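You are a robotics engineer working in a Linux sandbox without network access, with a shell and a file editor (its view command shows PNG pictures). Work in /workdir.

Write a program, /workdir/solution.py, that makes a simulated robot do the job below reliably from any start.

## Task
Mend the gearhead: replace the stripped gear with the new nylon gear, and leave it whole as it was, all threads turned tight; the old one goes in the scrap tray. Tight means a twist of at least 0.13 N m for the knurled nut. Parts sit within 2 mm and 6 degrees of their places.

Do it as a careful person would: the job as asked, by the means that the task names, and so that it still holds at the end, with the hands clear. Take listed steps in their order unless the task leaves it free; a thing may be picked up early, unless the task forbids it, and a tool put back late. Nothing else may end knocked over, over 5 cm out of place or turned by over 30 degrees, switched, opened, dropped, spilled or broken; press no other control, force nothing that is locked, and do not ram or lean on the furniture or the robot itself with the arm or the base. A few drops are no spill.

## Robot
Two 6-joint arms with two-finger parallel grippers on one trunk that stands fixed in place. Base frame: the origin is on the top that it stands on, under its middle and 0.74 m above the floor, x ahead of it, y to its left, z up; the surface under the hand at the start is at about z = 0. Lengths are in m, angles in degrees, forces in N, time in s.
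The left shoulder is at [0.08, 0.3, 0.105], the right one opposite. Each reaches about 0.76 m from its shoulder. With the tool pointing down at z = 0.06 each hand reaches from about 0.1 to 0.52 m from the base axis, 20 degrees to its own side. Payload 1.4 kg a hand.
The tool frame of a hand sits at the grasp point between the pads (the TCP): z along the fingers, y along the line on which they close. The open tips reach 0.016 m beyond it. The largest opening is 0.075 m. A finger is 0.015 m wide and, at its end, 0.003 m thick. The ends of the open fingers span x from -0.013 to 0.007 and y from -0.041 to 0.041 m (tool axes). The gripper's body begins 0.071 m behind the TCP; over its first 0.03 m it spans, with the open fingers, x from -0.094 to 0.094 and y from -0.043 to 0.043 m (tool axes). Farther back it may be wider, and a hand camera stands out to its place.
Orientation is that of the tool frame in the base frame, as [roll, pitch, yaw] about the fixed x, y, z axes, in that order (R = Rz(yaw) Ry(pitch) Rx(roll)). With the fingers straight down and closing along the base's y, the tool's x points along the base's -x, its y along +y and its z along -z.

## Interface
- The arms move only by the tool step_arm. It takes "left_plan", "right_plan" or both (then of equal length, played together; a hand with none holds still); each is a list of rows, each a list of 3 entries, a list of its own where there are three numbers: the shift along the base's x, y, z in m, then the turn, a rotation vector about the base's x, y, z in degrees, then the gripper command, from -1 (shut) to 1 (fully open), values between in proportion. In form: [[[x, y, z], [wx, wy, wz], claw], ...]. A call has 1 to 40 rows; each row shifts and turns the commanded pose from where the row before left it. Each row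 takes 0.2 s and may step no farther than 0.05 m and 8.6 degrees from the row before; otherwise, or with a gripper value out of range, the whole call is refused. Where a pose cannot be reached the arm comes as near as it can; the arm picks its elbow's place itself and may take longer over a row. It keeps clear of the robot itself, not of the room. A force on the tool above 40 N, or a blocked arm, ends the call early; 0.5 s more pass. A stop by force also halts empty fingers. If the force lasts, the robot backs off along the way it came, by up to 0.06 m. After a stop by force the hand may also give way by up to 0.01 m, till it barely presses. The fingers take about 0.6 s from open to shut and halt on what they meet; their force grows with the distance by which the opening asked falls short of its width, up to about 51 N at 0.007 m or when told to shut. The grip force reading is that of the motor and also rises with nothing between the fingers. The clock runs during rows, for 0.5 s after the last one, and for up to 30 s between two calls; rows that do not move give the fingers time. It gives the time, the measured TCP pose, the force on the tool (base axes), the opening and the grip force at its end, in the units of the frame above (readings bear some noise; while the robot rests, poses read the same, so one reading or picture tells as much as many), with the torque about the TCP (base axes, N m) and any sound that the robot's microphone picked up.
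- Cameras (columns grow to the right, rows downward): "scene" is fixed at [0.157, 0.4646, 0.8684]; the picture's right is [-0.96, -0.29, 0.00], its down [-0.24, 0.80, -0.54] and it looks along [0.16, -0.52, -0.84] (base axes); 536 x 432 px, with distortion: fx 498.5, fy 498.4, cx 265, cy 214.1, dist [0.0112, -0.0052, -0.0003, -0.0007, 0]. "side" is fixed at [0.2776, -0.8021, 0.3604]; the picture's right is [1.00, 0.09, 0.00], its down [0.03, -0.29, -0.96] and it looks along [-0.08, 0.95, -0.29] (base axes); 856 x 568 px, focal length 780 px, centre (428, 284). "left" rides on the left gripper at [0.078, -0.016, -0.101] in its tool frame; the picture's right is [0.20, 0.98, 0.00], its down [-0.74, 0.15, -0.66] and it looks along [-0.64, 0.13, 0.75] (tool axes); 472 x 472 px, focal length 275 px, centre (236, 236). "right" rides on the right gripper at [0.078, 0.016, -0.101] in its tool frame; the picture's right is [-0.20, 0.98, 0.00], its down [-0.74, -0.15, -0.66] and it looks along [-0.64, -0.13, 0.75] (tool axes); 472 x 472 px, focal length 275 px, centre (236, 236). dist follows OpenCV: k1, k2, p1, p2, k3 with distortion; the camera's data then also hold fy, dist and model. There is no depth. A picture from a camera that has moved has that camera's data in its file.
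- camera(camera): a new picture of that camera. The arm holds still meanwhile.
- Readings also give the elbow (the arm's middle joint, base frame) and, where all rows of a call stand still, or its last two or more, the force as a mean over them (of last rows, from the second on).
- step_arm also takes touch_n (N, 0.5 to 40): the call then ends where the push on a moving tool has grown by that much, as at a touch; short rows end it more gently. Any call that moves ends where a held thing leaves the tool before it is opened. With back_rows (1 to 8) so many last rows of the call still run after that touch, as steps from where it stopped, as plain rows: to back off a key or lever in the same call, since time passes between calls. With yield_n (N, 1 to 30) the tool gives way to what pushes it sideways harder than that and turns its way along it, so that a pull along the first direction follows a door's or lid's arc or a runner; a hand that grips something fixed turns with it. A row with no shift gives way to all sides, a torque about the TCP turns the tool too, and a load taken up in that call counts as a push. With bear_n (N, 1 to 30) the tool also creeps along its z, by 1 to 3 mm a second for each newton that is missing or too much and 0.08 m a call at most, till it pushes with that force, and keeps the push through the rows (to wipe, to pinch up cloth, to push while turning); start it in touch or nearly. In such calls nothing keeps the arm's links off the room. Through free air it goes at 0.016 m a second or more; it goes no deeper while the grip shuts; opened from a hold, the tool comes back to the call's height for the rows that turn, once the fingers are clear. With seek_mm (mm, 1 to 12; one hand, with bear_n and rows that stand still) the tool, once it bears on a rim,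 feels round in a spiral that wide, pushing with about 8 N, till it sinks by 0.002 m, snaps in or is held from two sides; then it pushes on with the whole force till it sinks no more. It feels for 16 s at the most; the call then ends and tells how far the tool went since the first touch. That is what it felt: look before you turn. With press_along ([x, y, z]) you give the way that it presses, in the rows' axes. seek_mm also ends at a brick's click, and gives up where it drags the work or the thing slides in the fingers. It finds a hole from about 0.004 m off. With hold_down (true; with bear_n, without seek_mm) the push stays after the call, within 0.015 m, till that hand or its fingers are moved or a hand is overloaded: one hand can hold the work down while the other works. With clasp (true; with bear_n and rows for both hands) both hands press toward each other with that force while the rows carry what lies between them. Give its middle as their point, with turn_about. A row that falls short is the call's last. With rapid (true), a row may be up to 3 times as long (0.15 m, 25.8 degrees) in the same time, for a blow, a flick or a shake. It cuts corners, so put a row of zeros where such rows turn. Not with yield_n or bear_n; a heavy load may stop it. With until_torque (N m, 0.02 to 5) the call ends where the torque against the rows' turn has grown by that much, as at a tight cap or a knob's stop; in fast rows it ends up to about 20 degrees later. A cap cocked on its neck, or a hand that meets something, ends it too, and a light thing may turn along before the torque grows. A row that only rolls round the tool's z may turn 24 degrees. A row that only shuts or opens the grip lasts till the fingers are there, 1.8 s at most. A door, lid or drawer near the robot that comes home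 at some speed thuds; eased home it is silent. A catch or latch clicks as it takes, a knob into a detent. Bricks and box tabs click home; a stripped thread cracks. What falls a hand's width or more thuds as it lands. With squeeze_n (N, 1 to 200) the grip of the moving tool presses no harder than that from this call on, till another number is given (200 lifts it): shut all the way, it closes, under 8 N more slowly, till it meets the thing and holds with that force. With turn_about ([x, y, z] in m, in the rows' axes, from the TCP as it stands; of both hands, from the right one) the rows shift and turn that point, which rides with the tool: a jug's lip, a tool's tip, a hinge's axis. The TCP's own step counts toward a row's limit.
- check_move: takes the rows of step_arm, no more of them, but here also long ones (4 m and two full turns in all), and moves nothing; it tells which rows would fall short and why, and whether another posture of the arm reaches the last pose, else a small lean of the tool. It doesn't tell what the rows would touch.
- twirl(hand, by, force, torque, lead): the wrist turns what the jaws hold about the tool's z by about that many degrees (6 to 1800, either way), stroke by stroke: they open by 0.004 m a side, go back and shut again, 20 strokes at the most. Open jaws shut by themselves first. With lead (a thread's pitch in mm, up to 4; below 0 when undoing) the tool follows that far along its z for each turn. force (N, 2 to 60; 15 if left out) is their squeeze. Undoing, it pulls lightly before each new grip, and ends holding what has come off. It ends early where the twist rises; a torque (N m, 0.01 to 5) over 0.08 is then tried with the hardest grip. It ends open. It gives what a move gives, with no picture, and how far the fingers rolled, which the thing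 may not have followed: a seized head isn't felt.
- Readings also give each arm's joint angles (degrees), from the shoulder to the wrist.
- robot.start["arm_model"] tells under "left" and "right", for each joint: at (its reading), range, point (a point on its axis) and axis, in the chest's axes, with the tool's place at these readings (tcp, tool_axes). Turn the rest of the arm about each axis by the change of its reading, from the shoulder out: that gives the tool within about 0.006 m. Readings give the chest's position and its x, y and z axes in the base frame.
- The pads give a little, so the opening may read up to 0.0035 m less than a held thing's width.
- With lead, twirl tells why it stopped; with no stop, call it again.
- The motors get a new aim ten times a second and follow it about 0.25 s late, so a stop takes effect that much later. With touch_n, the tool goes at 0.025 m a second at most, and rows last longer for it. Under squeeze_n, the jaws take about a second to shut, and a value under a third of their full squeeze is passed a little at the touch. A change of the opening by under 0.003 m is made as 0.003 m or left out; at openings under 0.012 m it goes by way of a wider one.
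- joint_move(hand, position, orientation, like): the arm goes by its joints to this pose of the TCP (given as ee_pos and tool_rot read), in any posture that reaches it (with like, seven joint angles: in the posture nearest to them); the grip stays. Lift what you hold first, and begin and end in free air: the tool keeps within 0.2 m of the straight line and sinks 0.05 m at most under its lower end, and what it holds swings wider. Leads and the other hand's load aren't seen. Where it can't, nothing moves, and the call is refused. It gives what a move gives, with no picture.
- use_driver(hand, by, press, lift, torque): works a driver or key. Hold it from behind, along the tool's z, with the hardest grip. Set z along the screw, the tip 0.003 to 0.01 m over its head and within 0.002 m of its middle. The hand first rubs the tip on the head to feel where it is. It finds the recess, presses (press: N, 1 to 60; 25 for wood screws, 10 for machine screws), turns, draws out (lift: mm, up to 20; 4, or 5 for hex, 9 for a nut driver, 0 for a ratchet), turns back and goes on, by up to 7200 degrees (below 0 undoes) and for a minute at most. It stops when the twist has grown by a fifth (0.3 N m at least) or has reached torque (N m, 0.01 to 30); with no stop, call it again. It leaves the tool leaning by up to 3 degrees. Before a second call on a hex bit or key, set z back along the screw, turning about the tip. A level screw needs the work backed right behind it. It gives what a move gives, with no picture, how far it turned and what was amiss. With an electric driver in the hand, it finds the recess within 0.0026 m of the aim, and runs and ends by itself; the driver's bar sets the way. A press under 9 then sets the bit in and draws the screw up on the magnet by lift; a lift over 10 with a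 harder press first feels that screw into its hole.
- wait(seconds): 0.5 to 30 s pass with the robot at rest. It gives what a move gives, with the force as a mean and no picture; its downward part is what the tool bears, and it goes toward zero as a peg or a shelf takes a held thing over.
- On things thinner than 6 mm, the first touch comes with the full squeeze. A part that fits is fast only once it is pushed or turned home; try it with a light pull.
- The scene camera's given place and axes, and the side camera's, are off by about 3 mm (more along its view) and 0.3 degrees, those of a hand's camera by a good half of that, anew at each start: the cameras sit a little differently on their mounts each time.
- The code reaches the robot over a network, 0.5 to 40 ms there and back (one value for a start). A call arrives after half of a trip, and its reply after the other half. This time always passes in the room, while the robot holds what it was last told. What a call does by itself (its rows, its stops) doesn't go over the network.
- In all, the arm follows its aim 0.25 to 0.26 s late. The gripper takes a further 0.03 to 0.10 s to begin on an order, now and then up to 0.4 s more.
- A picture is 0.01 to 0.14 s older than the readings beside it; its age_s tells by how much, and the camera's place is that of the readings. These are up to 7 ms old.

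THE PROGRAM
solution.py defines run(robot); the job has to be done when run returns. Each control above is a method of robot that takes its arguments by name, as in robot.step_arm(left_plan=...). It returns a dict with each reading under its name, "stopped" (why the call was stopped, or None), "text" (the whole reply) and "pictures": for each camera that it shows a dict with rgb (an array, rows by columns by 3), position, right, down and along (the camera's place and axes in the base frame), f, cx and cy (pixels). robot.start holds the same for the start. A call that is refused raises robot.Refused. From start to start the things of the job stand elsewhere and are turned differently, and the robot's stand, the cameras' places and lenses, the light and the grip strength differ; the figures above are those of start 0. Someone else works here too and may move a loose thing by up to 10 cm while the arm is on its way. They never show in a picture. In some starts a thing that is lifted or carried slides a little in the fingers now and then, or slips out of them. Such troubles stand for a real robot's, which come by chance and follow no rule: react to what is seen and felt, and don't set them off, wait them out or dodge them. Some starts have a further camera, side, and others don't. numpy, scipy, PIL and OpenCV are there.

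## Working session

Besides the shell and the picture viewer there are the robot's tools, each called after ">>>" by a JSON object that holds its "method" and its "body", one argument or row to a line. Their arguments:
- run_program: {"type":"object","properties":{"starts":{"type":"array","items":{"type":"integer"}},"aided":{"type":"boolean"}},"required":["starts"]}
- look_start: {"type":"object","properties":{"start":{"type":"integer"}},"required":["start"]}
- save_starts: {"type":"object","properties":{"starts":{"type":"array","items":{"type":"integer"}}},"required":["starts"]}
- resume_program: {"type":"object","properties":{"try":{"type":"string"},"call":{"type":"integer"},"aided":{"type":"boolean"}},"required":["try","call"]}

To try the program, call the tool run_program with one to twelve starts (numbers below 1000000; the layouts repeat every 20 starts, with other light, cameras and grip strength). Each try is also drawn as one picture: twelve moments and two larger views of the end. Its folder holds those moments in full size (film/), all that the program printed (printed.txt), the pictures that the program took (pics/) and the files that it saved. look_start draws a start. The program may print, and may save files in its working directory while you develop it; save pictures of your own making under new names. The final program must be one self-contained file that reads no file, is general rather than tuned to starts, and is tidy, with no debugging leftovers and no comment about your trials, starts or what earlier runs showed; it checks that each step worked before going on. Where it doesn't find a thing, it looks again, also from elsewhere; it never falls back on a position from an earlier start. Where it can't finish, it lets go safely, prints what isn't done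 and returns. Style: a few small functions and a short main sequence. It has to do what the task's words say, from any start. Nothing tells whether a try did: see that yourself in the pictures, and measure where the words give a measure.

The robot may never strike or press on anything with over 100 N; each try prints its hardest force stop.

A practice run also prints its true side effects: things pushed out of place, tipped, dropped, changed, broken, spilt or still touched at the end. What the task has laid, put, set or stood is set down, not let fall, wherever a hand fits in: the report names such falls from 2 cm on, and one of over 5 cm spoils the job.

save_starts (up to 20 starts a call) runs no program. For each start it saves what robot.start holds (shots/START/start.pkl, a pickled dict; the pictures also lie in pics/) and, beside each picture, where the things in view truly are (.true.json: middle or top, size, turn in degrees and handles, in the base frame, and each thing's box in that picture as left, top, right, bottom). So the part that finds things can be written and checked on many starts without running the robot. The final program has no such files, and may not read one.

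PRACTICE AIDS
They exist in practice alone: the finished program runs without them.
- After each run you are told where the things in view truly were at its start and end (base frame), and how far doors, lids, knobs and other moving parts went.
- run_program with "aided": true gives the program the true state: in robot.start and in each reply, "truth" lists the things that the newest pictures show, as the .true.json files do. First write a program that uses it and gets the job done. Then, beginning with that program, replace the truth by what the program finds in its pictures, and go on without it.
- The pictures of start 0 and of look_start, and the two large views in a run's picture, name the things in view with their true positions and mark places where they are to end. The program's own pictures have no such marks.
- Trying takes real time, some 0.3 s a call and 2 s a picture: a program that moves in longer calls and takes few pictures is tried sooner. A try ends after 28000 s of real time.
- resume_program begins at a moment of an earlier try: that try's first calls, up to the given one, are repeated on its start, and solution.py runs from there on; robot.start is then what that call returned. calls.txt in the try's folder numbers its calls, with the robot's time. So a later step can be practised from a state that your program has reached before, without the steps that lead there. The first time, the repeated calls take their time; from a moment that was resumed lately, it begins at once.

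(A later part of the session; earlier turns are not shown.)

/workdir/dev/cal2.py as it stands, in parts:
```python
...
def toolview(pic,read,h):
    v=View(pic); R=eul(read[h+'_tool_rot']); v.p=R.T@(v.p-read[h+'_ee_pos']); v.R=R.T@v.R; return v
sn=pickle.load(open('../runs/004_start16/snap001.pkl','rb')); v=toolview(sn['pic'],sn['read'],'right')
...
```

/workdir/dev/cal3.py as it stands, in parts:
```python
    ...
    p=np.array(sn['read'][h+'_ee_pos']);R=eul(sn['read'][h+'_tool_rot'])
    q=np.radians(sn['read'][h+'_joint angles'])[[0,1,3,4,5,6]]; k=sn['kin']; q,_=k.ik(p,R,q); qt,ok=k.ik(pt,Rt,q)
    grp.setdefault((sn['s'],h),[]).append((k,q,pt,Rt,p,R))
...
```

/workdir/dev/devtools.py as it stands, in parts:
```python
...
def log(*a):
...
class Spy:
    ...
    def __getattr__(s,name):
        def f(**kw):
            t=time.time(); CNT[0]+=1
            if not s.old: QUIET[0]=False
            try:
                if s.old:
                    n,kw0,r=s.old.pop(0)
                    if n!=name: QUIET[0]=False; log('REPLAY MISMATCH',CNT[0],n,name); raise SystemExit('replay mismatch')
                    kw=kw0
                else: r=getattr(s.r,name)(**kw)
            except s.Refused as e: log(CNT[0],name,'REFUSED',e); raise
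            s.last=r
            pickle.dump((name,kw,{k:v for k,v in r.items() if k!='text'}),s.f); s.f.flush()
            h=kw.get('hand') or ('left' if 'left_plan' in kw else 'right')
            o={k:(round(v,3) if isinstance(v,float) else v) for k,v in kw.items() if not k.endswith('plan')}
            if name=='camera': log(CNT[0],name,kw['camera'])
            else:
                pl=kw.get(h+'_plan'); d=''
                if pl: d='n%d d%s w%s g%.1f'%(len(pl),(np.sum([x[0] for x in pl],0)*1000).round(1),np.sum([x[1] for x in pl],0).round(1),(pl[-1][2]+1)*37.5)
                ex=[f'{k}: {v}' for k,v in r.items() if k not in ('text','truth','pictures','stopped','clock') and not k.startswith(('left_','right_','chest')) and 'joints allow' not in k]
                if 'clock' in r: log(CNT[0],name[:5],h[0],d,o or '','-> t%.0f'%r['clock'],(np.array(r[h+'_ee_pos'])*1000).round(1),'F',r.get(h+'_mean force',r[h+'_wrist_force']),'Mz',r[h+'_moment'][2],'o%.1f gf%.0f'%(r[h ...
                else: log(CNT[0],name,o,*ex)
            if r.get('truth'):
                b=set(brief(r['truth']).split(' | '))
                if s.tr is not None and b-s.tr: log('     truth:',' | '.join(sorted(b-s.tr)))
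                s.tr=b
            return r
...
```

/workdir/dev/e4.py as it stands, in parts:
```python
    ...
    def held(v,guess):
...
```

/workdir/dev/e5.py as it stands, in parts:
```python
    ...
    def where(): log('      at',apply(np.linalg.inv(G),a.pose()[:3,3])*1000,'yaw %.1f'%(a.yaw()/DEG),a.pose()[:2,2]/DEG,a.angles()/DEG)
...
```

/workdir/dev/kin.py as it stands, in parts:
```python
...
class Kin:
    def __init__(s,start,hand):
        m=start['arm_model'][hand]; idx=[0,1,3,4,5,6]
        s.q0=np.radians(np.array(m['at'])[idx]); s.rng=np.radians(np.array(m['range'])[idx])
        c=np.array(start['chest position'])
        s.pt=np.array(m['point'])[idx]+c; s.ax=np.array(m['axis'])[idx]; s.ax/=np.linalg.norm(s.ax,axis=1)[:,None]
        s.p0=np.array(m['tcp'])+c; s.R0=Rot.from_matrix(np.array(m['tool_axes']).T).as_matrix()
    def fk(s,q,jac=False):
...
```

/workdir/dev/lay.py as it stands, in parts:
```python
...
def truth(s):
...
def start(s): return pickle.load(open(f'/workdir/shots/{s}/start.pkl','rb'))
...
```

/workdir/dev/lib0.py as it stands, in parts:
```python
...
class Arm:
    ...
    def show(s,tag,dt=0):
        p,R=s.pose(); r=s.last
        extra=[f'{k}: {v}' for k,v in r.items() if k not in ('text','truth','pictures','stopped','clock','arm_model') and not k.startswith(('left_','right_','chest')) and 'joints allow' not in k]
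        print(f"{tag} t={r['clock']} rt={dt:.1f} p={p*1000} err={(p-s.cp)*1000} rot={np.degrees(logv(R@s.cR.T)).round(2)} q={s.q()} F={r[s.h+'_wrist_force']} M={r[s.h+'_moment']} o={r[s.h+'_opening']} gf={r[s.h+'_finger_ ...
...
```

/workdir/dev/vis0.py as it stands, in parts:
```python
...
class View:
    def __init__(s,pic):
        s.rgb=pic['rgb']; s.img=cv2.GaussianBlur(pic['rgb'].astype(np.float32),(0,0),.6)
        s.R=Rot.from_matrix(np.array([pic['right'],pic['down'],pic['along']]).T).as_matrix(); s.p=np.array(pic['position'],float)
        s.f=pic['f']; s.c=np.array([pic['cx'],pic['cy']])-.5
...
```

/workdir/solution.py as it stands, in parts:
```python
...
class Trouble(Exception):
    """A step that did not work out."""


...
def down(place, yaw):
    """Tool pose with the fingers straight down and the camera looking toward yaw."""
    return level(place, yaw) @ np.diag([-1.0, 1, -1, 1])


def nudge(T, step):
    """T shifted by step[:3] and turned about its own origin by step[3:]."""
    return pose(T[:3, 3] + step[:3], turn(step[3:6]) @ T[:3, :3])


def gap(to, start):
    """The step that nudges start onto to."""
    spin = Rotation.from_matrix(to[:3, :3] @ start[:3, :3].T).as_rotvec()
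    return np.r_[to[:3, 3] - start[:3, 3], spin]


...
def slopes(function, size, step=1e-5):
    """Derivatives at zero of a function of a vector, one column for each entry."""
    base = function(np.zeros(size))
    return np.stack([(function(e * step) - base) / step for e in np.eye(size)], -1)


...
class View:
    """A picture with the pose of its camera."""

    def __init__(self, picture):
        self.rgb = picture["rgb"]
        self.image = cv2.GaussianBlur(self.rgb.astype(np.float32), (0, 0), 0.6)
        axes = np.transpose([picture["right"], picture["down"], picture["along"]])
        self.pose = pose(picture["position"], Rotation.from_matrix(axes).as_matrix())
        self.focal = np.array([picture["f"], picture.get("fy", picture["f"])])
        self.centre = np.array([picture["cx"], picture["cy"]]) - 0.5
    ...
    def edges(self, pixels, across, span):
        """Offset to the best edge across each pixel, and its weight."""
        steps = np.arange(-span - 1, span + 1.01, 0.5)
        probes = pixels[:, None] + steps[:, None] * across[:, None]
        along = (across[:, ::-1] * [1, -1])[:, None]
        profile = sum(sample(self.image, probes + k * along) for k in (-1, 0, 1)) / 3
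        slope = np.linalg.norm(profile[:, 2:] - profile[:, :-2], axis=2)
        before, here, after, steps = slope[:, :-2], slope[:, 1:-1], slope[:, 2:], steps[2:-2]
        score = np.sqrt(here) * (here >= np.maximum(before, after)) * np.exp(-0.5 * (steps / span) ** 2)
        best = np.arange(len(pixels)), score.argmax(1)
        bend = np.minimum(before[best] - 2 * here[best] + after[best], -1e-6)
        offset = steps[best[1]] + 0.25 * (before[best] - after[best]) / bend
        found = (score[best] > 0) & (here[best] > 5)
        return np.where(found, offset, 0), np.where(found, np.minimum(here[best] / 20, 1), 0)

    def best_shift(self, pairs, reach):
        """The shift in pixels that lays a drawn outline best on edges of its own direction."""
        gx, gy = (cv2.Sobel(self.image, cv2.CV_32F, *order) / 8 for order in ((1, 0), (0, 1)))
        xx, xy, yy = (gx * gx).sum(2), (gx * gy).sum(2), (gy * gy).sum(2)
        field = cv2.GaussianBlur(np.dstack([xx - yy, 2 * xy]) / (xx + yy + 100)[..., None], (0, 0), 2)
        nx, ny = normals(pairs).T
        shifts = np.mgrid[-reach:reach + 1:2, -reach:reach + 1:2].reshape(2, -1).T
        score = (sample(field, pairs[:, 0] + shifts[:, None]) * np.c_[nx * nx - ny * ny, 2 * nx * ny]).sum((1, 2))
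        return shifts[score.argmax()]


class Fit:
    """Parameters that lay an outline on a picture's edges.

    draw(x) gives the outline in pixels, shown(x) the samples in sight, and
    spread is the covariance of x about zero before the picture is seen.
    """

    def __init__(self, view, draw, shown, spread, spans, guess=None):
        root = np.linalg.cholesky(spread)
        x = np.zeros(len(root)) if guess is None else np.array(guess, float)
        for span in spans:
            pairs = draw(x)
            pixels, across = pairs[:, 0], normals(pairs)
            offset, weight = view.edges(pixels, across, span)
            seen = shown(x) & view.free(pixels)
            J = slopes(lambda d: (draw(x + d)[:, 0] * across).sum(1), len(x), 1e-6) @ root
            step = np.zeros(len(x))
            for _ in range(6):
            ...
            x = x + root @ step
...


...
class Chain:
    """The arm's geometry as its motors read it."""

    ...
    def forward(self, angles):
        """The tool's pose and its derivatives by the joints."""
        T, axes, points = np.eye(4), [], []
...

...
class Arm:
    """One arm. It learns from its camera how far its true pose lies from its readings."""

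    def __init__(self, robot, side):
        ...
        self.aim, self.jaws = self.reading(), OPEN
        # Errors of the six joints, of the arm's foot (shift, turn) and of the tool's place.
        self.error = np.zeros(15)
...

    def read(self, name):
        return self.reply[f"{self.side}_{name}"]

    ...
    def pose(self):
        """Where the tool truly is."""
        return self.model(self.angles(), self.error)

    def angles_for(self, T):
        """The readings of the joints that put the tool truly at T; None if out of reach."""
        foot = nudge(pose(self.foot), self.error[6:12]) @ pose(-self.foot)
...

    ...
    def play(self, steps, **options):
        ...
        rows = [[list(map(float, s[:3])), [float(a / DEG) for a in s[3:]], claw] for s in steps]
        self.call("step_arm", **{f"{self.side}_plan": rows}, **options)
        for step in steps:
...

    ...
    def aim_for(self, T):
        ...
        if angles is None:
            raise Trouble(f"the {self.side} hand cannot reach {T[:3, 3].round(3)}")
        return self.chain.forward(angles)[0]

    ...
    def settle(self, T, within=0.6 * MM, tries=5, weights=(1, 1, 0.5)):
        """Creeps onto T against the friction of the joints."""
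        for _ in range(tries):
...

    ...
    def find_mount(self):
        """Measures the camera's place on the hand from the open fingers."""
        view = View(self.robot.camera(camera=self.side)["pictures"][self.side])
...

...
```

View /workdir/pics/z1.png

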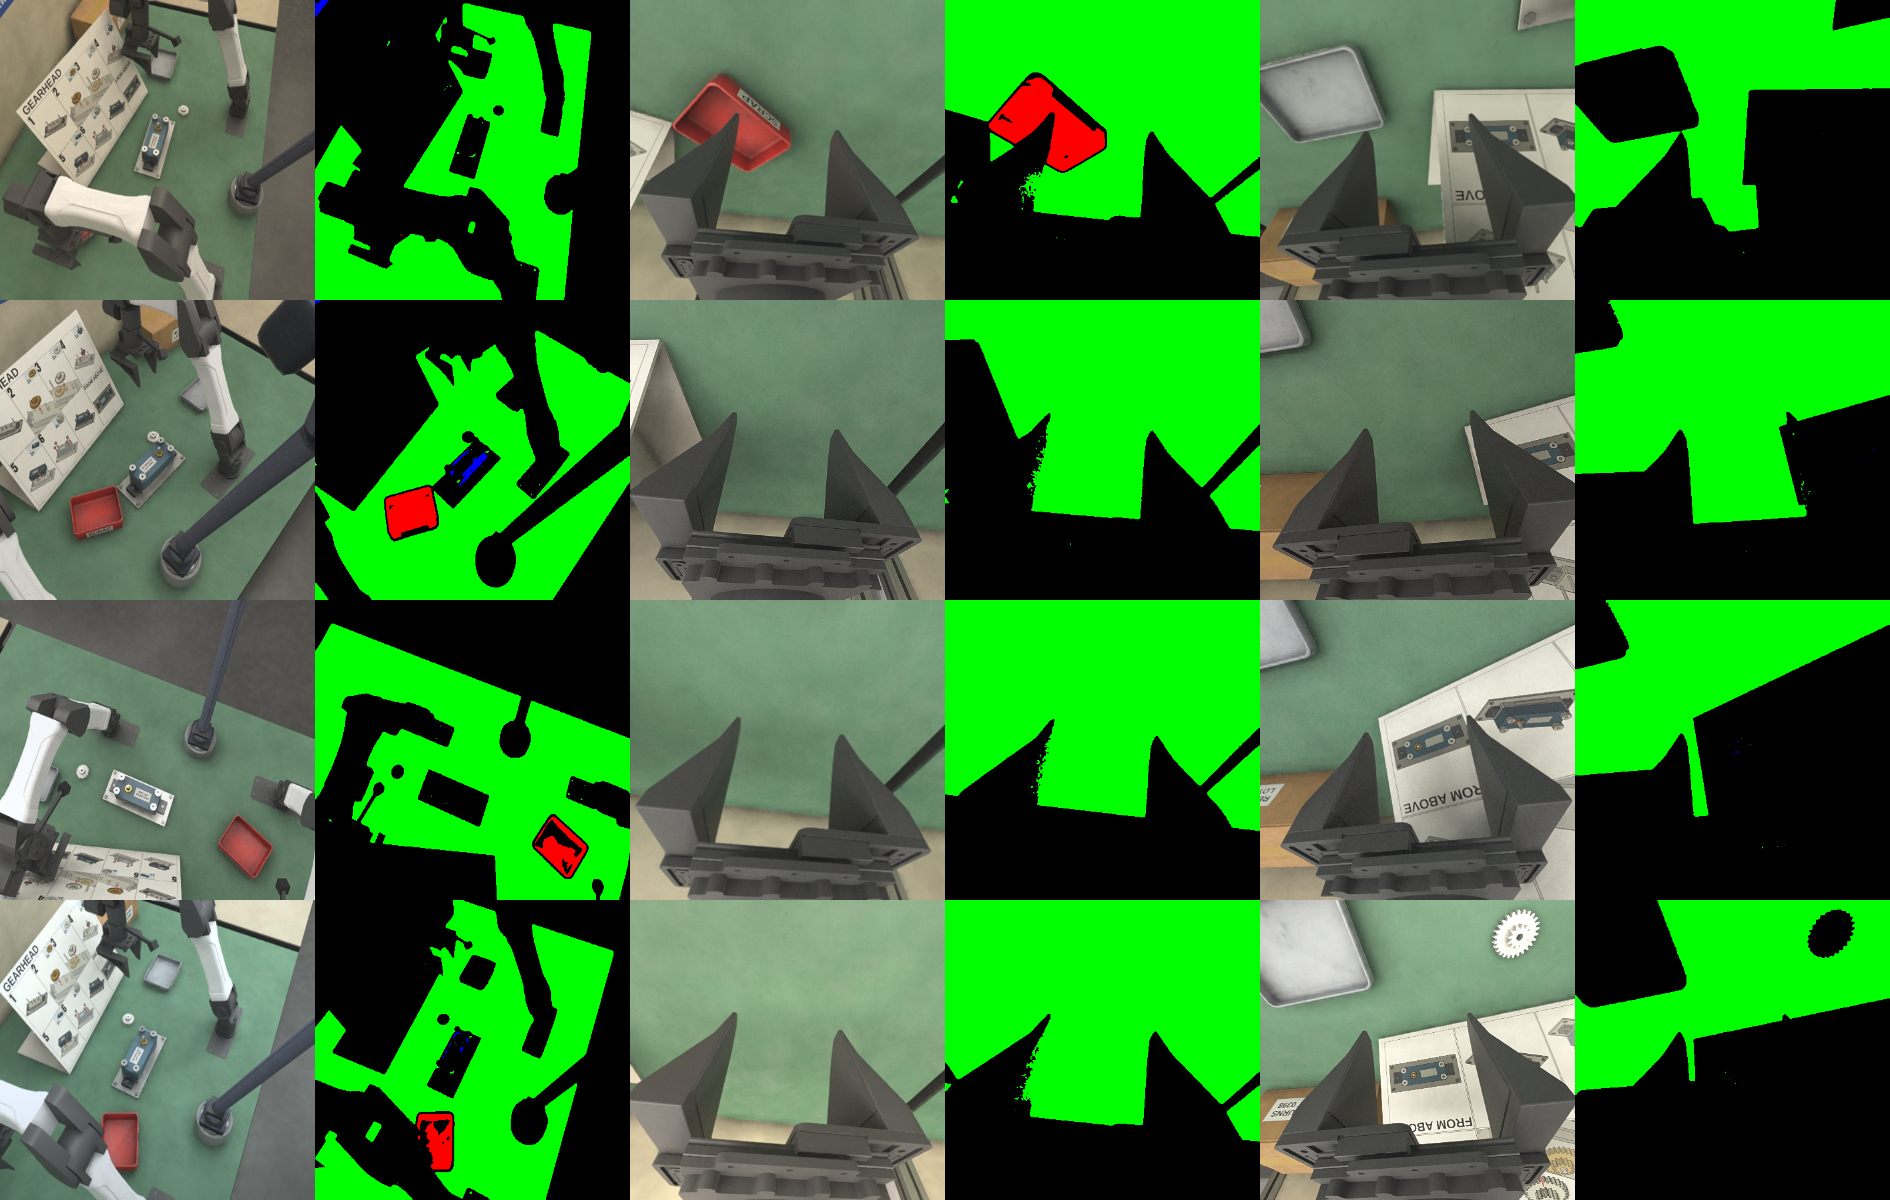

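```bash
cd /workdir/dev; mkdir -p old; cp c[123]_*.py old/; cat > c1_geom.py <<'E'
import cv2
import numpy as np
from scipy.spatial.transform import Rotation

MM = 0.001
DEG = np.pi / 180


class Trouble(Exception):
    """A step that did not work out."""


# ---------------------------------------------------------------- poses

def turn(vector):
    return cv2.Rodrigues(np.array(vector, float))[0]


def pose(place=(0, 0, 0), axes=None):
    T = np.eye(4)
    T[:3, 3] = place
    if axes is not None:
        T[:3, :3] = axes
    return T


def level(place, yaw=0.0):
    return pose(place, turn([0, 0, yaw]))


def down(place, yaw):
    """Tool pose with the fingers straight down and the camera looking toward yaw."""
    return level(place, yaw) @ np.diag([-1.0, 1, -1, 1])


def heading(T):
    """The yaw of a level pose or of a tool that points down."""
    return np.arctan2(*T[1::-1, 0] * np.sign(T[2, 2]))


def nudge(T, step):
    """T shifted by step[:3] and turned about its own origin by step[3:]."""
    return pose(T[:3, 3] + step[:3], turn(step[3:6]) @ T[:3, :3])


def gap(to, start):
    """The step that nudges start onto to."""
    spin = Rotation.from_matrix(to[:3, :3] @ start[:3, :3].T).as_rotvec()
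    return np.r_[to[:3, 3] - start[:3, 3], spin]


def raised(T, height):
    return pose([0, 0, height]) @ T


def at_height(T, z):
    return raised(T, z - T[2, 3])


def apply(T, points):
    return np.asarray(points) @ T[:3, :3].T + T[:3, 3]


def inverse(T):
    return np.linalg.inv(T)


def norm(vector):
    return float(np.linalg.norm(vector))


def wrap(angle, period=2 * np.pi):
    return (angle + period / 2) % period - period / 2


def slopes(function, size, step=1e-5):
    """Derivatives at zero of a function of a vector, one column for each entry."""
    base = function(np.zeros(size))
    return np.stack([(function(e * step) - base) / step for e in np.eye(size)], -1)


def doubt(shift_mm, turn_deg):
    """Covariance of a nudge."""
    return np.diag(np.r_[np.ones(3) * shift_mm * MM, np.ones(3) * turn_deg * DEG] ** 2)


# ---------------------------------------------------------------- outlines
# An outline is an array of pairs: a point on an edge and one a little further along it.
# Closed outlines run anticlockwise.

def line(a, b, step=3 * MM):
    a, b = np.array(a, float), np.array(b, float)
    count = max(2, int(norm(b - a) / step))
    share = (np.arange(count)[:, None] + [0.5, 0.51]) / count
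    return a + share[..., None] * (b - a)


def path(corners, step=3 * MM):
    return np.concatenate([line(a, b, step) for a, b in zip(corners, corners[1:])])


def rectangle(x0, x1, y0, y1, z, step=3 * MM):
    return path([(x0, y0, z), (x1, y0, z), (x1, y1, z), (x0, y1, z), (x0, y0, z)], step)


def ring(centre, radius, z, count=16):
    angle = np.arange(count)[:, None] * 2 * np.pi / count + [0, 0.01]
    return np.stack([centre[0] + radius * np.cos(angle), centre[1] + radius * np.sin(angle),
                     np.full_like(angle, z)], -1)


def normals(pairs):
    along = pairs[:, 1, :2] - pairs[:, 0, :2]
    return along[:, ::-1] * [1, -1] / (np.linalg.norm(along, axis=1, keepdims=True) + 1e-12)


def block(centre, half_x, half_y, z0, z1):
    x, y = centre[:2]
    return np.array([[x - half_x, y - half_y, z0], [x + half_x, y + half_y, z1]])


def corners(box):
    return np.stack(np.meshgrid(*box.T), -1).reshape(-1, 3)


class Shape:
    """A thing's edges: tops show from above, feet only on the side toward the eye; blocks hide both."""

    def __init__(self, tops, feet=(), blocks=()):
        self.pairs = np.concatenate([*tops, *feet])
        self.top = np.arange(len(self.pairs)) < sum(map(len, tops))
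        self.blocks = np.reshape(blocks, (-1, 2, 3))

    def shown(self, eye):
        points = self.pairs[:, 0]
        facing = (normals(self.pairs) * (eye - points)[:, :2]).sum(1) > 0
        reach = (self.blocks[None] - points[:, None, None]) / (eye - points + 1e-9)[:, None, None]
        enter, leave = reach.min(2).max(2), reach.max(2).min(2)
        hidden = ((leave > np.maximum(enter, 0) + 0.003) & (enter < 1)).any(1)
        return (self.top | facing) & ~hidden


# ---------------------------------------------------------------- pictures

def sample(image, pixels):
    pixels = np.asarray(pixels, np.float32)
    return cv2.remap(image, pixels[..., 0], pixels[..., 1], cv2.INTER_LINEAR,
                     borderMode=cv2.BORDER_REPLICATE)


class View:
    """A picture with the pose of its camera."""

    def __init__(self, picture):
        self.rgb = picture["rgb"]
        self.image = cv2.GaussianBlur(self.rgb.astype(np.float32), (0, 0), 0.6)
        axes = np.transpose([picture["right"], picture["down"], picture["along"]])
        self.pose = pose(picture["position"], Rotation.from_matrix(axes).as_matrix())
        self.focal = np.array([picture["f"], picture.get("fy", picture["f"])])
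        self.centre = np.array([picture["cx"], picture["cy"]]) - 0.5
        self.lens = picture.get("dist")
        self.blocked = np.ones(self.rgb.shape[:2], np.float32)
        self.blocked[3:-3, 3:-3] = 0

    def project(self, points, camera=None):
        camera = self.pose if camera is None else camera
        local = (points - camera[:3, 3]) @ camera[:3, :3]
        flat = local[..., :2] / np.maximum(local[..., 2:], 1e-3)
        if self.lens is not None:
            k1, k2, p1, p2, k3 = self.lens
            r2 = np.minimum((flat ** 2).sum(-1, keepdims=True), 1)
            skew = 2 * (flat @ [p2, p1])[..., None]
            flat = flat * (1 + r2 * (k1 + r2 * (k2 + r2 * k3)) + skew) + r2 * [p2, p1]
        return flat * self.focal + self.centre

    def free(self, pixels):
        return sample(self.blocked, pixels[None])[0] < 0.5

    def without(self, hulls):
        """A copy in which the things inside these hulls are masked."""
        view = object.__new__(View)
        view.__dict__.update(self.__dict__, blocked=self.blocked.copy())
        for points in hulls:
            points = points[(points - self.pose[:3, 3]) @ self.pose[:3, 2] > 0.01]
            if len(points):
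                outline = cv2.convexHull(np.int32(self.project(points).round()))
                cv2.fillPoly(view.blocked, [outline], 1)
                cv2.polylines(view.blocked, [outline], True, 1, 3)
        return view

    def mask(self, colour):
        """Pixels that are "blue", "red" or "other" than the green mat, by their hue against the mat's."""
        light = np.log(cv2.GaussianBlur(self.image, (0, 0), 0.6) + 6)
        hue = light[..., [0, 2]] - light[..., [1]]
        green = hue[(hue.sum(2) < -0.27) & (hue.max(2) < 0)]
        red, blue = np.moveaxis(hue - (np.median(green, 0) if len(green) else -0.23), 2, 0)
        return np.float32({"blue": (blue - red > 0.07) & (blue > 0.14), "red": red > 0.6,
                           "other": (red + blue > 0.17) | (np.abs(red - blue) > 0.15)}[colour])

    def edges(self, pixels, across, span):
        """Offset to the best edge across each pixel, and its weight."""
        steps = np.arange(-span - 1, span + 1.01, 0.5)
        probes = pixels[:, None] + steps[:, None] * across[:, None]
        along = (across[:, ::-1] * [1, -1])[:, None]
        profile = sum(sample(self.image, probes + k * along) for k in (-1, 0, 1)) / 3
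        slope = np.linalg.norm(profile[:, 2:] - profile[:, :-2], axis=2)
        before, here, after, steps = slope[:, :-2], slope[:, 1:-1], slope[:, 2:], steps[2:-2]
        score = np.sqrt(here) * (here >= np.maximum(before, after)) * np.exp(-0.5 * (steps / span) ** 2)
        best = np.arange(len(pixels)), score.argmax(1)
        bend = np.minimum(before[best] - 2 * here[best] + after[best], -1e-6)
        offset = steps[best[1]] + 0.25 * (before[best] - after[best]) / bend
        found = (score[best] > 0) & (here[best] > 5)
        return np.where(found, offset, 0), np.where(found, np.minimum(here[best] / 20, 1), 0)

    def best_shift(self, pairs, reach):
        """The shift in pixels that lays a drawn outline best on edges of its own direction."""
        if not len(pairs):
            return np.zeros(2)
        gx, gy = (cv2.Sobel(self.image, cv2.CV_32F, *order) / 8 for order in ((1, 0), (0, 1)))
        xx, xy, yy = (gx * gx).sum(2), (gx * gy).sum(2), (gy * gy).sum(2)
        field = cv2.GaussianBlur(np.dstack([xx - yy, 2 * xy]) / (xx + yy + 100)[..., None], (0, 0), 2)
        nx, ny = normals(pairs).T
        shifts = np.mgrid[-reach:reach + 1:2, -reach:reach + 1:2].reshape(2, -1).T
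        score = (sample(field, pairs[:, 0] + shifts[:, None]) * np.c_[nx * nx - ny * ny, 2 * nx * ny]).sum((1, 2))
        return shifts[score.argmax()]

    def measure(self, shape, guesses, spread, spans=(4, 3, 2, 1.5, 1.5)):
        """The fit of a shape from the best of some guesses at its pose."""
        fits = []
        for T in guesses:
            shown = shape.shown(apply(inverse(T), self.pose[:3, 3]))
            fit = Fit(self, lambda x: self.project(apply(nudge(T, x), shape.pairs)), lambda x: shown, spread, spans)
            fit.pose = nudge(T, fit.x)
            fits.append(fit)
        return max(fits, key=lambda fit: fit.count * fit.share)

    def search(self, kind, near, reach):
        """Where a thing of this kind fills a patch of its colour best: a score up to 1 and the pose."""
        steps = np.arange(-reach, reach, kind.margin * 0.7)
        places = np.stack(np.meshgrid(steps, steps, [0]), -1).reshape(-1, 3) + near
        layers = np.dstack([self.mask(kind.colour), 1 - self.blocked])
        core = np.linalg.norm(kind.rim[:, 0, :2], axis=1).min() - kind.margin

        def cover(points):
            """The shares of points that are in sight, and of those that have the colour."""
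            parts = np.array_split(self.project(points), len(points) // 30000 + 1)
            colour, sight = np.moveaxis(np.concatenate([sample(layers, part) for part in parts]), 2, 0)
            return sight.mean(1), (colour * sight).sum(1) / (sight.sum(1) + 0.01)

        places = places[cover(places[:, None] + ring((0, 0), core, kind.rim[0, 0, 2], 8)[:, 0])[1] > 0.5]
        best = 0, None
        for yaw in kind.yaws if len(places) else ():
            rim = apply(level((0, 0, 0), yaw), kind.rim)
            edge, out = places[:, None] + rim[:, 0], np.pad(normals(rim), ((0, 0), (0, 1)))
            outside = edge + kind.margin * out
            outside[((self.pose[:3, 3] - edge) * out).sum(2) > 0, 2] = near[2]
            (seen, filled), (seen_round, spilt) = cover(edge - kind.margin * out), cover(outside)
            score = (filled - spilt) * np.minimum(np.minimum(seen, 1.3 * seen_round) / 0.6, 1)
            if score.max() > best[0]:
                best = score.max(), level(places[score > score.max() - 0.01][:9].mean(0), yaw)
        return best


class Fit:
    """Parameters that lay an outline on a picture's edges.

    draw(x) gives the outline in pixels, shown(x) the samples in sight, and
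    spread is the covariance of x about zero before the picture is seen.
    """

    def __init__(self, view, draw, shown, spread, spans, guess=None):
        root = np.linalg.cholesky(spread)
        x = np.zeros(len(root)) if guess is None else np.array(guess, float)
        for span in spans:
            pairs = draw(x)
            pixels, across = pairs[:, 0], normals(pairs)
            offset, weight = view.edges(pixels, across, span)
            seen = shown(x) & view.free(pixels)
            J = slopes(lambda d: (draw(x + d)[:, 0] * across).sum(1), len(x), 1e-6) @ root
            step = np.zeros(len(x))
            for _ in range(6):
                trust = 0.5 * seen * weight / (1 + ((offset - J @ step) / (0.25 * span)) ** 2) ** 2
                H = J.T @ (J * trust[:, None]) + np.eye(len(x))
                step = np.linalg.solve(H, J.T @ (trust * offset) - np.linalg.solve(root, x))
            x = x + root @ step
        self.x, self.spread = x, root @ np.linalg.inv(H) @ root.T
        self.pixels, self.seen = pixels, seen
        self.hit = seen & (weight > 0) & (np.abs(offset - J @ step) < 0.7)
        self.count = int(self.hit.sum())
        self.share = self.count / max(seen.sum(), 1)
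E
cat > c2_arm.py <<'E'


# ---------------------------------------------------------------- the arms

OPEN = 75 * MM
TIP = 16 * MM
TRAVEL = 0.125
FINGER = np.array([(6.31, 16.92, -34.01), (6.14, 7.54, -11.16), (6.09, 2.64, 16.28),
                   (5.18, 0.12, 16.40), (-6.34, -0.07, 15.44), (-33.6, 0.97, -15.68)]) * MM
JOINTS = [0, 1, 3, 4, 5, 6]
PITCH, ROLL = 3, 5
STILL = "still"


class Chain:
    """The arm's geometry as its motors read it."""

    def __init__(self, start, side):
        model, chest = start["arm_model"][side], np.array(start["chest position"])
        self.zero = np.array(model["at"])[JOINTS] * DEG
        self.limits = np.array(model["range"])[JOINTS] * DEG
        self.points = np.array(model["point"])[JOINTS] + chest
        self.axes = np.array(model["axis"])[JOINTS]
        self.tool = pose(model["tcp"] + chest, Rotation.from_matrix(np.transpose(model["tool_axes"])).as_matrix())

    def forward(self, angles):
        """The tool's pose and its derivatives by the joints."""
        T, axes, points = np.eye(4), [], []
        for axis, point, angle in zip(self.axes, self.points, angles - self.zero):
            axes.append(T[:3, :3] @ axis)
            points.append(apply(T, point))
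            R = turn(axis * angle)
            T = T @ pose(point - R @ point, R)
        T = T @ self.tool
        return T, np.vstack([np.cross(axes, T[:3, 3] - points).T, np.transpose(axes)])

    def solve(self, T):
        """Joint angles for a tool pose that points about down; None if it is too far off."""
        bearing = np.arctan2(*(T[:3, 3] - self.points[0])[1::-1])
        angles = np.array([bearing, 15 * DEG, 105 * DEG, 60 * DEG, 90 * DEG, wrap(bearing - heading(T))])
        for _ in range(40):
            now, J = self.forward(angles)
            miss = gap(T, now)
            if np.abs(miss).max() < 2e-6:
                return angles
            step = np.linalg.solve(J.T @ J + 1e-6 * np.eye(6), J.T @ miss)
            angles = angles + step * min(1, 0.4 / np.abs(step).max())
        return None


class Arm:
    """One arm. It learns from its camera how far its true pose lies from its readings."""

    def __init__(self, robot, side):
        self.robot, self.side, self.reply = robot, side, robot.start
        self.chain = Chain(robot.start, side)
        self.foot = self.chain.points[0]
        self.aim, self.jaws, self.load = self.reading(), OPEN, None
        # Errors of the six joints, of the arm's foot (shift, turn) and of the tool's place.
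        self.error = np.zeros(15)
        self.spread = np.diag(np.repeat([0.015, 0.035, 0.012, 0.01, 0.0005], 3) ** 2)
        self.looked_at = self.angles()
        self.mount = inverse(self.aim) @ View(robot.start["pictures"][side]).pose

    def read(self, name):
        return self.reply[f"{self.side}_{name}"]

    def reading(self):
        return pose(self.read("ee_pos"), Rotation.from_euler("xyz", self.read("tool_rot"), True).as_matrix())

    def angles(self):
        exact = self.chain.solve(self.reading())
        return np.array(self.read("joint angles"))[JOINTS] * DEG if exact is None else exact

    def model(self, angles, error):
        T = self.chain.forward(angles + error[:6])[0] @ pose(error[12:])
        return nudge(pose(self.foot), error[6:12]) @ pose(-self.foot) @ T

    def pose(self):
        """Where the tool truly is."""
        return self.model(self.angles(), self.error)

    def lag(self):
        """The step from the tool to where it is told to be."""
        return gap(self.aim, self.reading())

    def bearing(self, place):
        return np.arctan2(place[1] - self.foot[1], place[0] - self.foot[0])

    def facing(self, place, roll=0.0):
        return down(place, self.bearing(place) + roll)

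    def angles_for(self, T):
        """The joint readings that put the tool truly at T, and the outward lean that this takes."""
        foot = nudge(pose(self.foot), self.error[6:12]) @ pose(-self.foot)
        axis, lean = turn([0, 0, self.bearing(T[:3, 3])]) @ [0, -1, 0], 0.0
        low, high = (self.chain.limits + [DEG, -DEG]).T
        for _ in range(12):
            angles = self.chain.solve(inverse(foot) @ nudge(T, np.r_[0, 0, 0, axis * lean]) @ pose(-self.error[12:]))
            if angles is not None:
                angles = angles - self.error[:6]
                if angles[PITCH] < high[PITCH]:
                    return (angles, lean) if (low < angles).all() and (angles < high).all() else (None, np.inf)
            lean += 8 * DEG if angles is None else 0.5 * (angles[PITCH] - high[PITCH]) + 0.2 * DEG
        return None, np.inf

    def lean(self, *poses):
        return max(self.angles_for(T)[1] for T in poses)

    def aim_for(self, T):
        angles = self.angles_for(T)[0]
        if angles is None:
            raise Trouble(f"the {self.side} hand cannot reach {T[:3, 3].round(3)}")
        return self.chain.forward(angles)[0]

    def play(self, rows, **options):
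        """Runs rows, each a step of the aim and an opening of the jaws."""
        plan = [[step[:3].tolist(), (step[3:] / DEG).tolist(), float(np.clip(2 * jaws / OPEN - 1, -1, 1))]
                for step, jaws in rows]
        self.reply = self.robot.step_arm(**{f"{self.side}_plan": plan}, **options)
        for step, self.jaws in rows:
            self.aim = nudge(self.aim, step)
        if self.reply["stopped"] or any("out of reach" in key for key in self.reply):
            self.aim = self.reading()
            return False
        return True

    def move(self, *items, pace=0.045, spin=8.3 * DEG, **options):
        """Goes through items: true poses, openings of the jaws and STILL. Tells whether it got through."""
        rows, last, jaws = [], self.aim, self.jaws
        for item in items:
            if isinstance(item, np.ndarray):
                aim = self.aim_for(item)
                whole, last = gap(aim, last), aim
                count = int(max(norm(whole[:3]) / pace, norm(whole[3:]) / spin)) + 1
                rows += [(whole / count, jaws)] * count
            else:
                jaws = jaws if item is STILL else item
                rows.append((np.zeros(6), jaws))
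        return all(self.play(rows[first:first + 40], **options) for first in range(0, len(rows), 40))

    def settle(self, T, within=0.7 * MM, tries=4):
        """Creeps onto T against the friction of the joints."""
        for _ in range(tries):
            miss = gap(self.aim_for(T), self.reading())
            if norm(miss[:3] * [1, 1, 0.5]) < within and norm(miss[3:]) < DEG:
                break
            self.play([(0.7 * np.clip(miss, -0.02, 0.02), self.jaws)])

    def way(self, start, end, step=0.04, spin=8 * DEG):
        """Poses from start to end; the wrist rolls the way that its range allows."""
        rolls = [wrap(heading(T) - self.bearing(T[:3, 3])) for T in (start, end)]
        tilts = [gap(T, down(T[:3, 3], heading(T))) for T in (start, end)]
        shift, swing = end[:3, 3] - start[:3, 3], wrap(self.bearing(end[:3, 3]) - self.bearing(start[:3, 3]))
        count = int(max(norm(shift) / step, abs(rolls[1] - rolls[0] + swing) / spin)) + 1
        return [nudge(self.facing(start[:3, 3] + s * shift, rolls[0] + s * (rolls[1] - rolls[0])),
                      tilts[0] + s * (tilts[1] - tilts[0])) for s in np.arange(1, count + 1) / count]

    def travel(self, T):
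        """Rises, and goes at a safe height to the pose above T."""
        here = self.pose()
        above = at_height(here, max(TRAVEL, here[2, 3]))
        rise = self.way(here, above) if here[2, 3] < TRAVEL - 0.01 else []
        return self.move(*rise, *self.way(above, at_height(T, TRAVEL)), spin=10 * DEG, rapid=True)

    def fingers(self, sign):
        return FINGER * [1, sign, 1] + [0, sign * self.read("opening") / 2, 0]

    def look(self):
        """A picture from the hand, with the gripper masked."""
        view = View(self.robot.camera(camera=self.side)["pictures"][self.side])
        for sign in (-1, 1):
            points = view.project(self.fingers(sign), self.mount)
            flanks = points[[-1, 0]] + 8 * (points[[-1, 0]] - points[[-2, 1]])
            outline = np.int32(np.vstack([points, flanks]))
            cv2.fillPoly(view.blocked, [outline], 1)
            cv2.polylines(view.blocked, [outline], True, 1, 5)
        view.blocked[int(view.project(np.array([0, 0, -0.055]), self.mount)[1]):] = 1
        view.pose = self.pose() @ self.mount
        return view

    def find_mount(self):
        """Measures the camera's place on the hand from the open fingers."""
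        view = View(self.robot.camera(camera=self.side)["pictures"][self.side])
        outline = np.concatenate([path(self.fingers(sign), 1.5 * MM) for sign in (-1, 1)])
        shift = view.best_shift(view.project(outline, self.mount), 12)
        guess = np.r_[-self.mount[:3, :2] @ (shift / view.focal) * 0.13, 0, 0, 0]
        fit = Fit(view, lambda x: view.project(outline, nudge(self.mount, x)), lambda x: True,
                  doubt(3, 0.12), (6, 4, 3, 2, 1.5, 1.5), guess)
        note("mount", view, fit)
        if fit.share > 0.7:
            self.mount = nudge(self.mount, fit.x)
        return fit.share > 0.7

    def locate(self, view, frame, shape):
        """Corrects the arm's errors from a picture of a known shape that stands at frame."""
        angles = self.angles()
        travel = np.minimum(np.abs(angles - self.looked_at) / (10 * DEG), 1)
        drift = (0.3 + travel) * [0.05, 0.05, 0.05, 0.1, 0.1, 0.2] * DEG
        spread = self.spread + np.diag(np.r_[drift, np.zeros(9)] ** 2)
        camera = self.model(angles, self.error) @ self.mount
        H = slopes(lambda d: gap(self.model(angles, self.error + d) @ self.mount, camera), 15)
        prior, points = H @ spread @ H.T, apply(frame, shape.pairs)

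        def draw(x):
            return view.project(points, nudge(camera, x))

        def shown(x):
            return shape.shown(apply(inverse(frame), camera[:3, 3] + x[:3]))

        fits = [Fit(view, draw, shown, prior, spans) for spans in ((3, 2, 1.5, 1.5), (7, 5, 3, 2, 1.5, 1.5))]
        if prior[3, 3] > DEG ** 2:
            for roll in np.arange(-6, 7, 2) * DEG:
                guess = np.r_[0, 0, 0, camera[:3, 2] * roll]
                pairs = draw(guess)
                shift = view.best_shift(pairs[shown(guess) & view.free(pairs[:, 0])], 44) / view.focal
                guess[3:] += 0.85 * camera[:3, :3] @ [shift[1], -shift[0], 0]
                fits.append(Fit(view, draw, shown, prior, (10, 8, 6, 4, 3, 2, 1.5, 1.5), guess))
        fit = max(fits, key=lambda fit: fit.count * fit.share)
        note("locate", view, fit)
        if fit.share < 0.6 or fit.count < 40:
            return False
        gain = spread @ H.T @ np.linalg.inv(prior)
        self.error = self.error + gain @ fit.x
        for _ in range(3):
            self.error += gain @ gap(nudge(camera, fit.x), self.model(angles, self.error) @ self.mount)
        self.spread = spread - gain @ (prior - fit.spread) @ gain.T
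        self.looked_at = angles
        return True
E
cat > c3_model.py <<'E'


# ---------------------------------------------------------------- the things
# The gearhead's frame lies on the bench under the middle of its cover, the output shaft toward -y.
# A part's frame lies in the middle of its underside.

STUDS = [np.array([x * 19.5, y * 59]) * MM for y in (-1, 1) for x in (-1, 1)]
SHAFT = np.array([0, -29.8]) * MM
BASE_TOP, COVER_TOP, STUD_TOP = 24 * MM, 53 * MM, 59 * MM
AXIS = (0, 0)
FIXTURE = [block(AXIS, 0.0445, 0.1047, 0, 0.009), block(AXIS, 0.0175, 0.092, 0, 0.022),
           block(AXIS, 0.029, 0.068, 0, 0.066), block(SHAFT, 0.005, 0.005, 0, 0.077)]


class Kind:
    """What a thing looks like and how it is held."""

    def __init__(self, shape, rim, height, colour="other", width=0.0, hold=0.0):
        self.shape, self.rim, self.height, self.colour = shape, rim, height, colour
        self.width, self.hold = width, hold
        reach = np.linalg.norm(rim[:, 0, :2], axis=1)
        self.round, self.radius = np.ptp(reach) < MM, reach.max()
        self.margin = min(0.25 * reach.min(), 6 * MM)
        self.yaws = [0] if self.round else np.arange(0, 180, 5) * DEG
        self.hull = np.vstack([shape.pairs[:, 0], rim[:, 0], rim[:, 0] * [1, 1, 0]])


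class Part:
    def __init__(self, name, kind, seat=None):
        self.name, self.kind, self.seat = name, kind, seat
        self.pose, self.fitted = seat, seat is not None

    def hull(self):
        return apply(self.pose, self.kind.hull)


def cover_edges(z):
    edges = [rectangle(-0.0121, 0.0121, -0.0081, 0.0422, z + 0.0002)]
    for s in (-1, 1):
        edges += [line((s * 0.029, -0.046, z), (s * 0.029, 0.046, z)),
                  line((-0.009, s * 0.068, z), (0.009, s * 0.068, z))]
    return edges


def nut_edges(centre, z):
    return [ring(centre, 0.0092, z + 0.013, 27), ring(centre, 0.003, z + 0.013, 10)]


NUT = Kind(Shape(nut_edges(AXIS, 0)), ring(AXIS, 0.0092, 0.013), 0.013, width=0.0175, hold=0.0215)
COVER = Kind(Shape(cover_edges(0.029)), rectangle(-0.029, 0.029, -0.068, 0.068, 0.029, 0.012), 0.034,
             "blue", width=0.057, hold=0.028)
GEAR = Kind(Shape([ring(AXIS, 0.02, 0.007, 40)]), ring(AXIS, 0.02, 0.007, 20), 0.015)
TRAY = Kind(Shape([rectangle(-0.065, 0.065, -0.05, 0.05, 0.035)]),
            rectangle(-0.065, 0.065, -0.05, 0.05, 0.035, 0.012), 0.035, "red")


def gearhead_shape(nuts, closed):
    edges = [rectangle(-0.0445, 0.0445, -0.1047, 0.1047, 0.0053)]
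    blocks = [block(AXIS, 0.0285, 0.0675, 0, 0.0525), block(SHAFT, 0.004, 0.004, 0, 0.076),
              block(AXIS, 0.016, 0.091, 0, 0.017)]
    for s in (-1, 1):
        edges.append(path([(-0.0174, s * 0.07, 0.018), (-0.0174, s * 0.0916, 0.018),
                           (0.0174, s * 0.0916, 0.018), (0.0174, s * 0.07, 0.018)]))
    if closed:
        edges += cover_edges(COVER_TOP) + [ring(SHAFT, 0.0038, 0.0767, 10)]
    for stud in nuts:
        edges += nut_edges(stud, COVER_TOP)
        blocks.append(block(stud, 0.009, 0.009, 0, 0.065))
    return Shape(edges, blocks=blocks)


def find_gearhead(view):
    """The gearhead's frame in a picture of the bench, or None."""
    score, cover = view.search(COVER, np.array([0.3, 0, BASE_TOP]), 0.3)
    if score < 0.3:
        return None
    guesses = [at_height(cover, 0) @ level((0, y, 0), flip) for flip in (0, np.pi) for y in (-0.005, 0, 0.005)]
    fit = view.measure(gearhead_shape(STUDS, True), guesses, doubt([10, 10, 0.01], [0.01, 0.01, 5]))
    note("gearhead", view, fit, score)
    return level(fit.pose[:3, 3], heading(fit.pose)) if fit.share > 0.45 and fit.count > 80 else None
E
cat > /tmp/a.py <<'E'
import sys,time; sys.path.insert(0,'/workdir/dev')
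from off import *
import lay
def note(t,v,f,*m): global last; last=(round(f.share,2),f.count,np.round(m,2))
for f in ('c1_geom','c2_arm','c3_model'): exec(open(f'/workdir/dev/{f}.py').read())
for s in range(20):
  st=lay.start(s); T=lay.truth(s); g=np.array(T['gearhead cover']['centre'])*[1,1,0]
  for cam in ('scene','side'):
    v=View(st['pictures'][cam]); t=time.time(); last=None
    G=find_gearhead(v)
    o=f'{s} {cam} '+('none' if G is None else f'G {((G[:3,3]-g)*1000).round(1)[:2]} {heading(G)/DEG:.1f}')+f' {last}'
    G=level(g) if G is None else G
    w=v.without([apply(G,corners(b)) for b in FIXTURE])
    for k,n in ((GEAR,'new nylon gear'),(TRAY,'scrap tray')):
        sc,P=w.search(k,np.array([.3,0,0]),.42)
        o+=f' | {n} {sc:.2f}'+('' if P is None else f' {((P[:2,3]-T[n]["centre"][:2])*1000).round()}')
    print(o,'%.1fs'%(time.time()-t))
E
python3 /tmp/a.py
```

```text
0 scene G [ 1.3 -1. ] -0.1 (np.float64(0.96), 470, array([0.81], dtype=float32)) | new nylon gear 1.00 [ 2. -2.] | scrap tray 0.00 0.5s
0 side none (np.float64(0.37), 158, array([0.72], dtype=float32)) | new nylon gear 1.00 [ 2. -2.] | scrap tray 0.50 [-42.   8.] 0.3s
1 scene G [4.8 2.7] 0.2 (np.float64(0.87), 372, array([0.95], dtype=float32)) | new nylon gear 1.00 [7. 4.] | scrap tray 0.89 [1. 5.] 0.6s
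1 side G [-2.   0.2] -0.0 (np.float64(0.85), 437, array([0.74], dtype=float32)) | new nylon gear 1.00 [-2.  1.] | scrap tray 1.00 [-1. -5.] 0.4s
2 scene G [0.9 9.7] 0.4 (np.float64(0.93), 400, array([0.96], dtype=float32)) | new nylon gear 1.00 [ 4. 10.] | scrap tray 1.00 [-3. 11.] 0.6s
2 side none (np.float64(0.38), 164, array([0.88], dtype=float32)) | new nylon gear 1.00 [ 2. -1.] | scrap tray 0.89 [ -1. -12.] 0.5s
3 scene G [-3.4  2. ] 0.1 (np.float64(0.96), 428, array([0.93], dtype=float32)) | new nylon gear 1.00 [-2.  2.] | scrap tray 1.00 [-5.  3.] 0.5s
3 side G [-2.   0.7] 0.0 (np.float64(0.91), 394, array([0.76], dtype=float32)) | new nylon gear 0.95 [0. 3.] | scrap tray 1.00 [ 0. -1.] 0.5s
4 scene G [ 4.7 -2.2] -0.1 (np.float64(0.89), 381, array([0.91], dtype=float32)) | new nylon gear 1.00 [ 5. -1.] | scrap tray 0.98 [ 4. -8.] 0.6s
4 side none (np.float64(0.36), 183, array([0.73], dtype=float32)) | new nylon gear 1.00 [-1. -1.] | scrap tray 0.61 [ 17. -10.] 0.3s
5 scene G [-1.3  1.7] -0.4 (np.float64(0.97), 450, array([0.84], dtype=float32)) | new nylon gear 1.00 [-2.  3.] | scrap tray 1.00 [ 2. -1.] 0.4s
5 side none (np.float64(0.45), 188, array([0.92], dtype=float32)) | new nylon gear 1.00 [4. 3.] | scrap tray 1.00 [-0.  8.] 0.4s
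6 scene G [-5.1 21.5] 180.0 (np.float64(0.62), 323, array([0.63], dtype=float32)) | new nylon gear 1.00 [-5. 10.] | scrap tray 1.00 [-5. 10.] 0.4s
6 side none (np.float64(0.37), 175, array([0.77], dtype=float32)) | new nylon gear 1.00 [-0. -0.] | scrap tray 0.57 [35. -9.] 0.3s
7 scene G [5.5 1.5] -0.1 (np.float64(0.92), 398, array([0.96], dtype=float32)) | new nylon gear 1.00 [6. 1.] | scrap tray 0.00 0.4s
7 side G [-2.7  5.6] 0.1 (np.float64(0.85), 397, array([0.74], dtype=float32)) | new nylon gear 1.00 [-2.  6.] | scrap tray 0.36 [ -6. -26.] 0.3s
8 scene G [ 3.9 -5.1] 0.3 (np.float64(0.94), 426, array([0.92], dtype=float32)) | new nylon gear 1.00 [ 4. -6.] | scrap tray 0.14 [ -1. -28.] 0.3s
8 side G [  2.  -13.7] 0.2 (np.float64(0.58), 300, array([0.66], dtype=float32)) | new nylon gear 1.00 [ 3. -1.] | scrap tray 1.00 [ 1. -3.] 0.3s
9 scene G [ 3.2 -1.8] 0.0 (np.float64(1.0), 470, array([0.77], dtype=float32)) | new nylon gear 1.00 [ 3. -2.] | scrap tray 0.89 [ 7. -3.] 0.4s
9 side none (np.float64(0.3), 125, array([0.93], dtype=float32)) | new nylon gear 0.57 [484. 170.] | scrap tray 1.00 [-3.  2.] 0.4s
10 scene G [-2.8 -9.7] -0.2 (np.float64(0.93), 403, array([0.86], dtype=float32)) | new nylon gear 1.00 [-1. -9.] | scrap tray 1.00 [ -3. -14.] 0.5s
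10 side G [ -3.3 -11. ] -0.2 (np.float64(0.81), 369, array([0.76], dtype=float32)) | new nylon gear 0.90 [ -5. -15.] | scrap tray 1.00 [-3. -6.] 0.3s
11 scene G [ 1.5 -0.5] -0.0 (np.float64(0.95), 407, array([0.89], dtype=float32)) | new nylon gear 0.99 [ 0. -3.] | scrap tray 0.92 [ 1. -2.] 0.4s
11 side G [ -0.5 -15.3] 0.1 (np.float64(0.7), 329, array([0.76], dtype=float32)) | new nylon gear 1.00 [ 0. -3.] | scrap tray 0.78 [ 1. -5.] 0.3s
12 scene G [-3.3 -7.5] -0.3 (np.float64(0.84), 403, array([0.89], dtype=float32)) | new nylon gear 1.00 [ -3. -10.] | scrap tray 0.00 0.3s
12 side G [-2.3  1.9] -0.1 (np.float64(0.94), 435, array([0.78], dtype=float32)) | new nylon gear 1.00 [-5.  1.] | scrap tray 1.00 [ 0. -1.] 0.3s
13 scene G [1.6 2. ] 0.4 (np.float64(0.98), 420, array([0.92], dtype=float32)) | new nylon gear 1.00 [-2.  2.] | scrap tray 0.58 [4. 2.] 0.3s
13 side G [2.1 4.3] 0.0 (np.float64(0.84), 343, array([0.79], dtype=float32)) | new nylon gear 1.00 [4. 3.] | scrap tray 0.63 [2. 2.] 0.3s
14 scene G [10.4  4.6] -0.0 (np.float64(0.93), 439, array([0.79], dtype=float32)) | new nylon gear 1.00 [11.  4.] | scrap tray 1.00 [11.  7.] 0.5s
14 side G [-2.6  8.7] -0.2 (np.float64(0.73), 300, array([0.91], dtype=float32)) | new nylon gear 0.86 [1. 6.] | scrap tray 0.95 [0. 9.] 0.4s
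15 scene G [0.8 1.7] -0.1 (np.float64(0.83), 367, array([0.93], dtype=float32)) | new nylon gear 1.00 [0. 2.] | scrap tray 1.00 [-2.  0.] 0.5s
15 side none (np.float64(0.36), 162, array([0.86], dtype=float32)) | new nylon gear 0.92 [  6. -14.] | scrap tray 0.83 [ 5. -8.] 0.4s
16 scene G [ -2.  -15.7] -0.2 (np.float64(0.87), 414, array([0.88], dtype=float32)) | new nylon gear 1.00 [  0. -19.] | scrap tray 0.77 [ -3. -15.] 0.4s
16 side G [-0.3 -6. ] -2.0 (np.float64(0.51), 214, array([0.92], dtype=float32)) | new nylon gear 1.00 [ 2. -3.] | scrap tray 0.00 0.3s
17 scene G [-1.7 -2.4] -0.1 (np.float64(0.92), 394, array([0.88], dtype=float32)) | new nylon gear 1.00 [-0. -4.] | scrap tray 0.70 [-5. -1.] 0.6s
17 side none (np.float64(0.37), 169, array([0.82], dtype=float32)) | new nylon gear 1.00 [-1.  3.] | scrap tray 1.00 [-1.  1.] 0.4s
18 scene G [-6.1  0.4] -0.0 (np.float64(0.84), 359, array([0.97], dtype=float32)) | new nylon gear 0.56 [-293.  236.] | scrap tray 0.99 [-6. -4.] 0.6s
18 side none (np.float64(0.42), 194, array([0.75], dtype=float32)) | new nylon gear 0.85 [-2. -0.] | scrap tray 1.00 [-0.  4.] 0.4s
19 scene G [-1.8 -4.2] 0.2 (np.float64(0.91), 421, array([0.89], dtype=float32)) | new nylon gear 1.00 [-0. -5.] | scrap tray 1.00 [-5. -9.] 0.5s
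19 side none (np.float64(0.31), 130, array([0.91], dtype=float32)) | new nylon gear 0.59 [ 5. -1.] | scrap tray 1.00 [ 1. -1.] 0.4s
```

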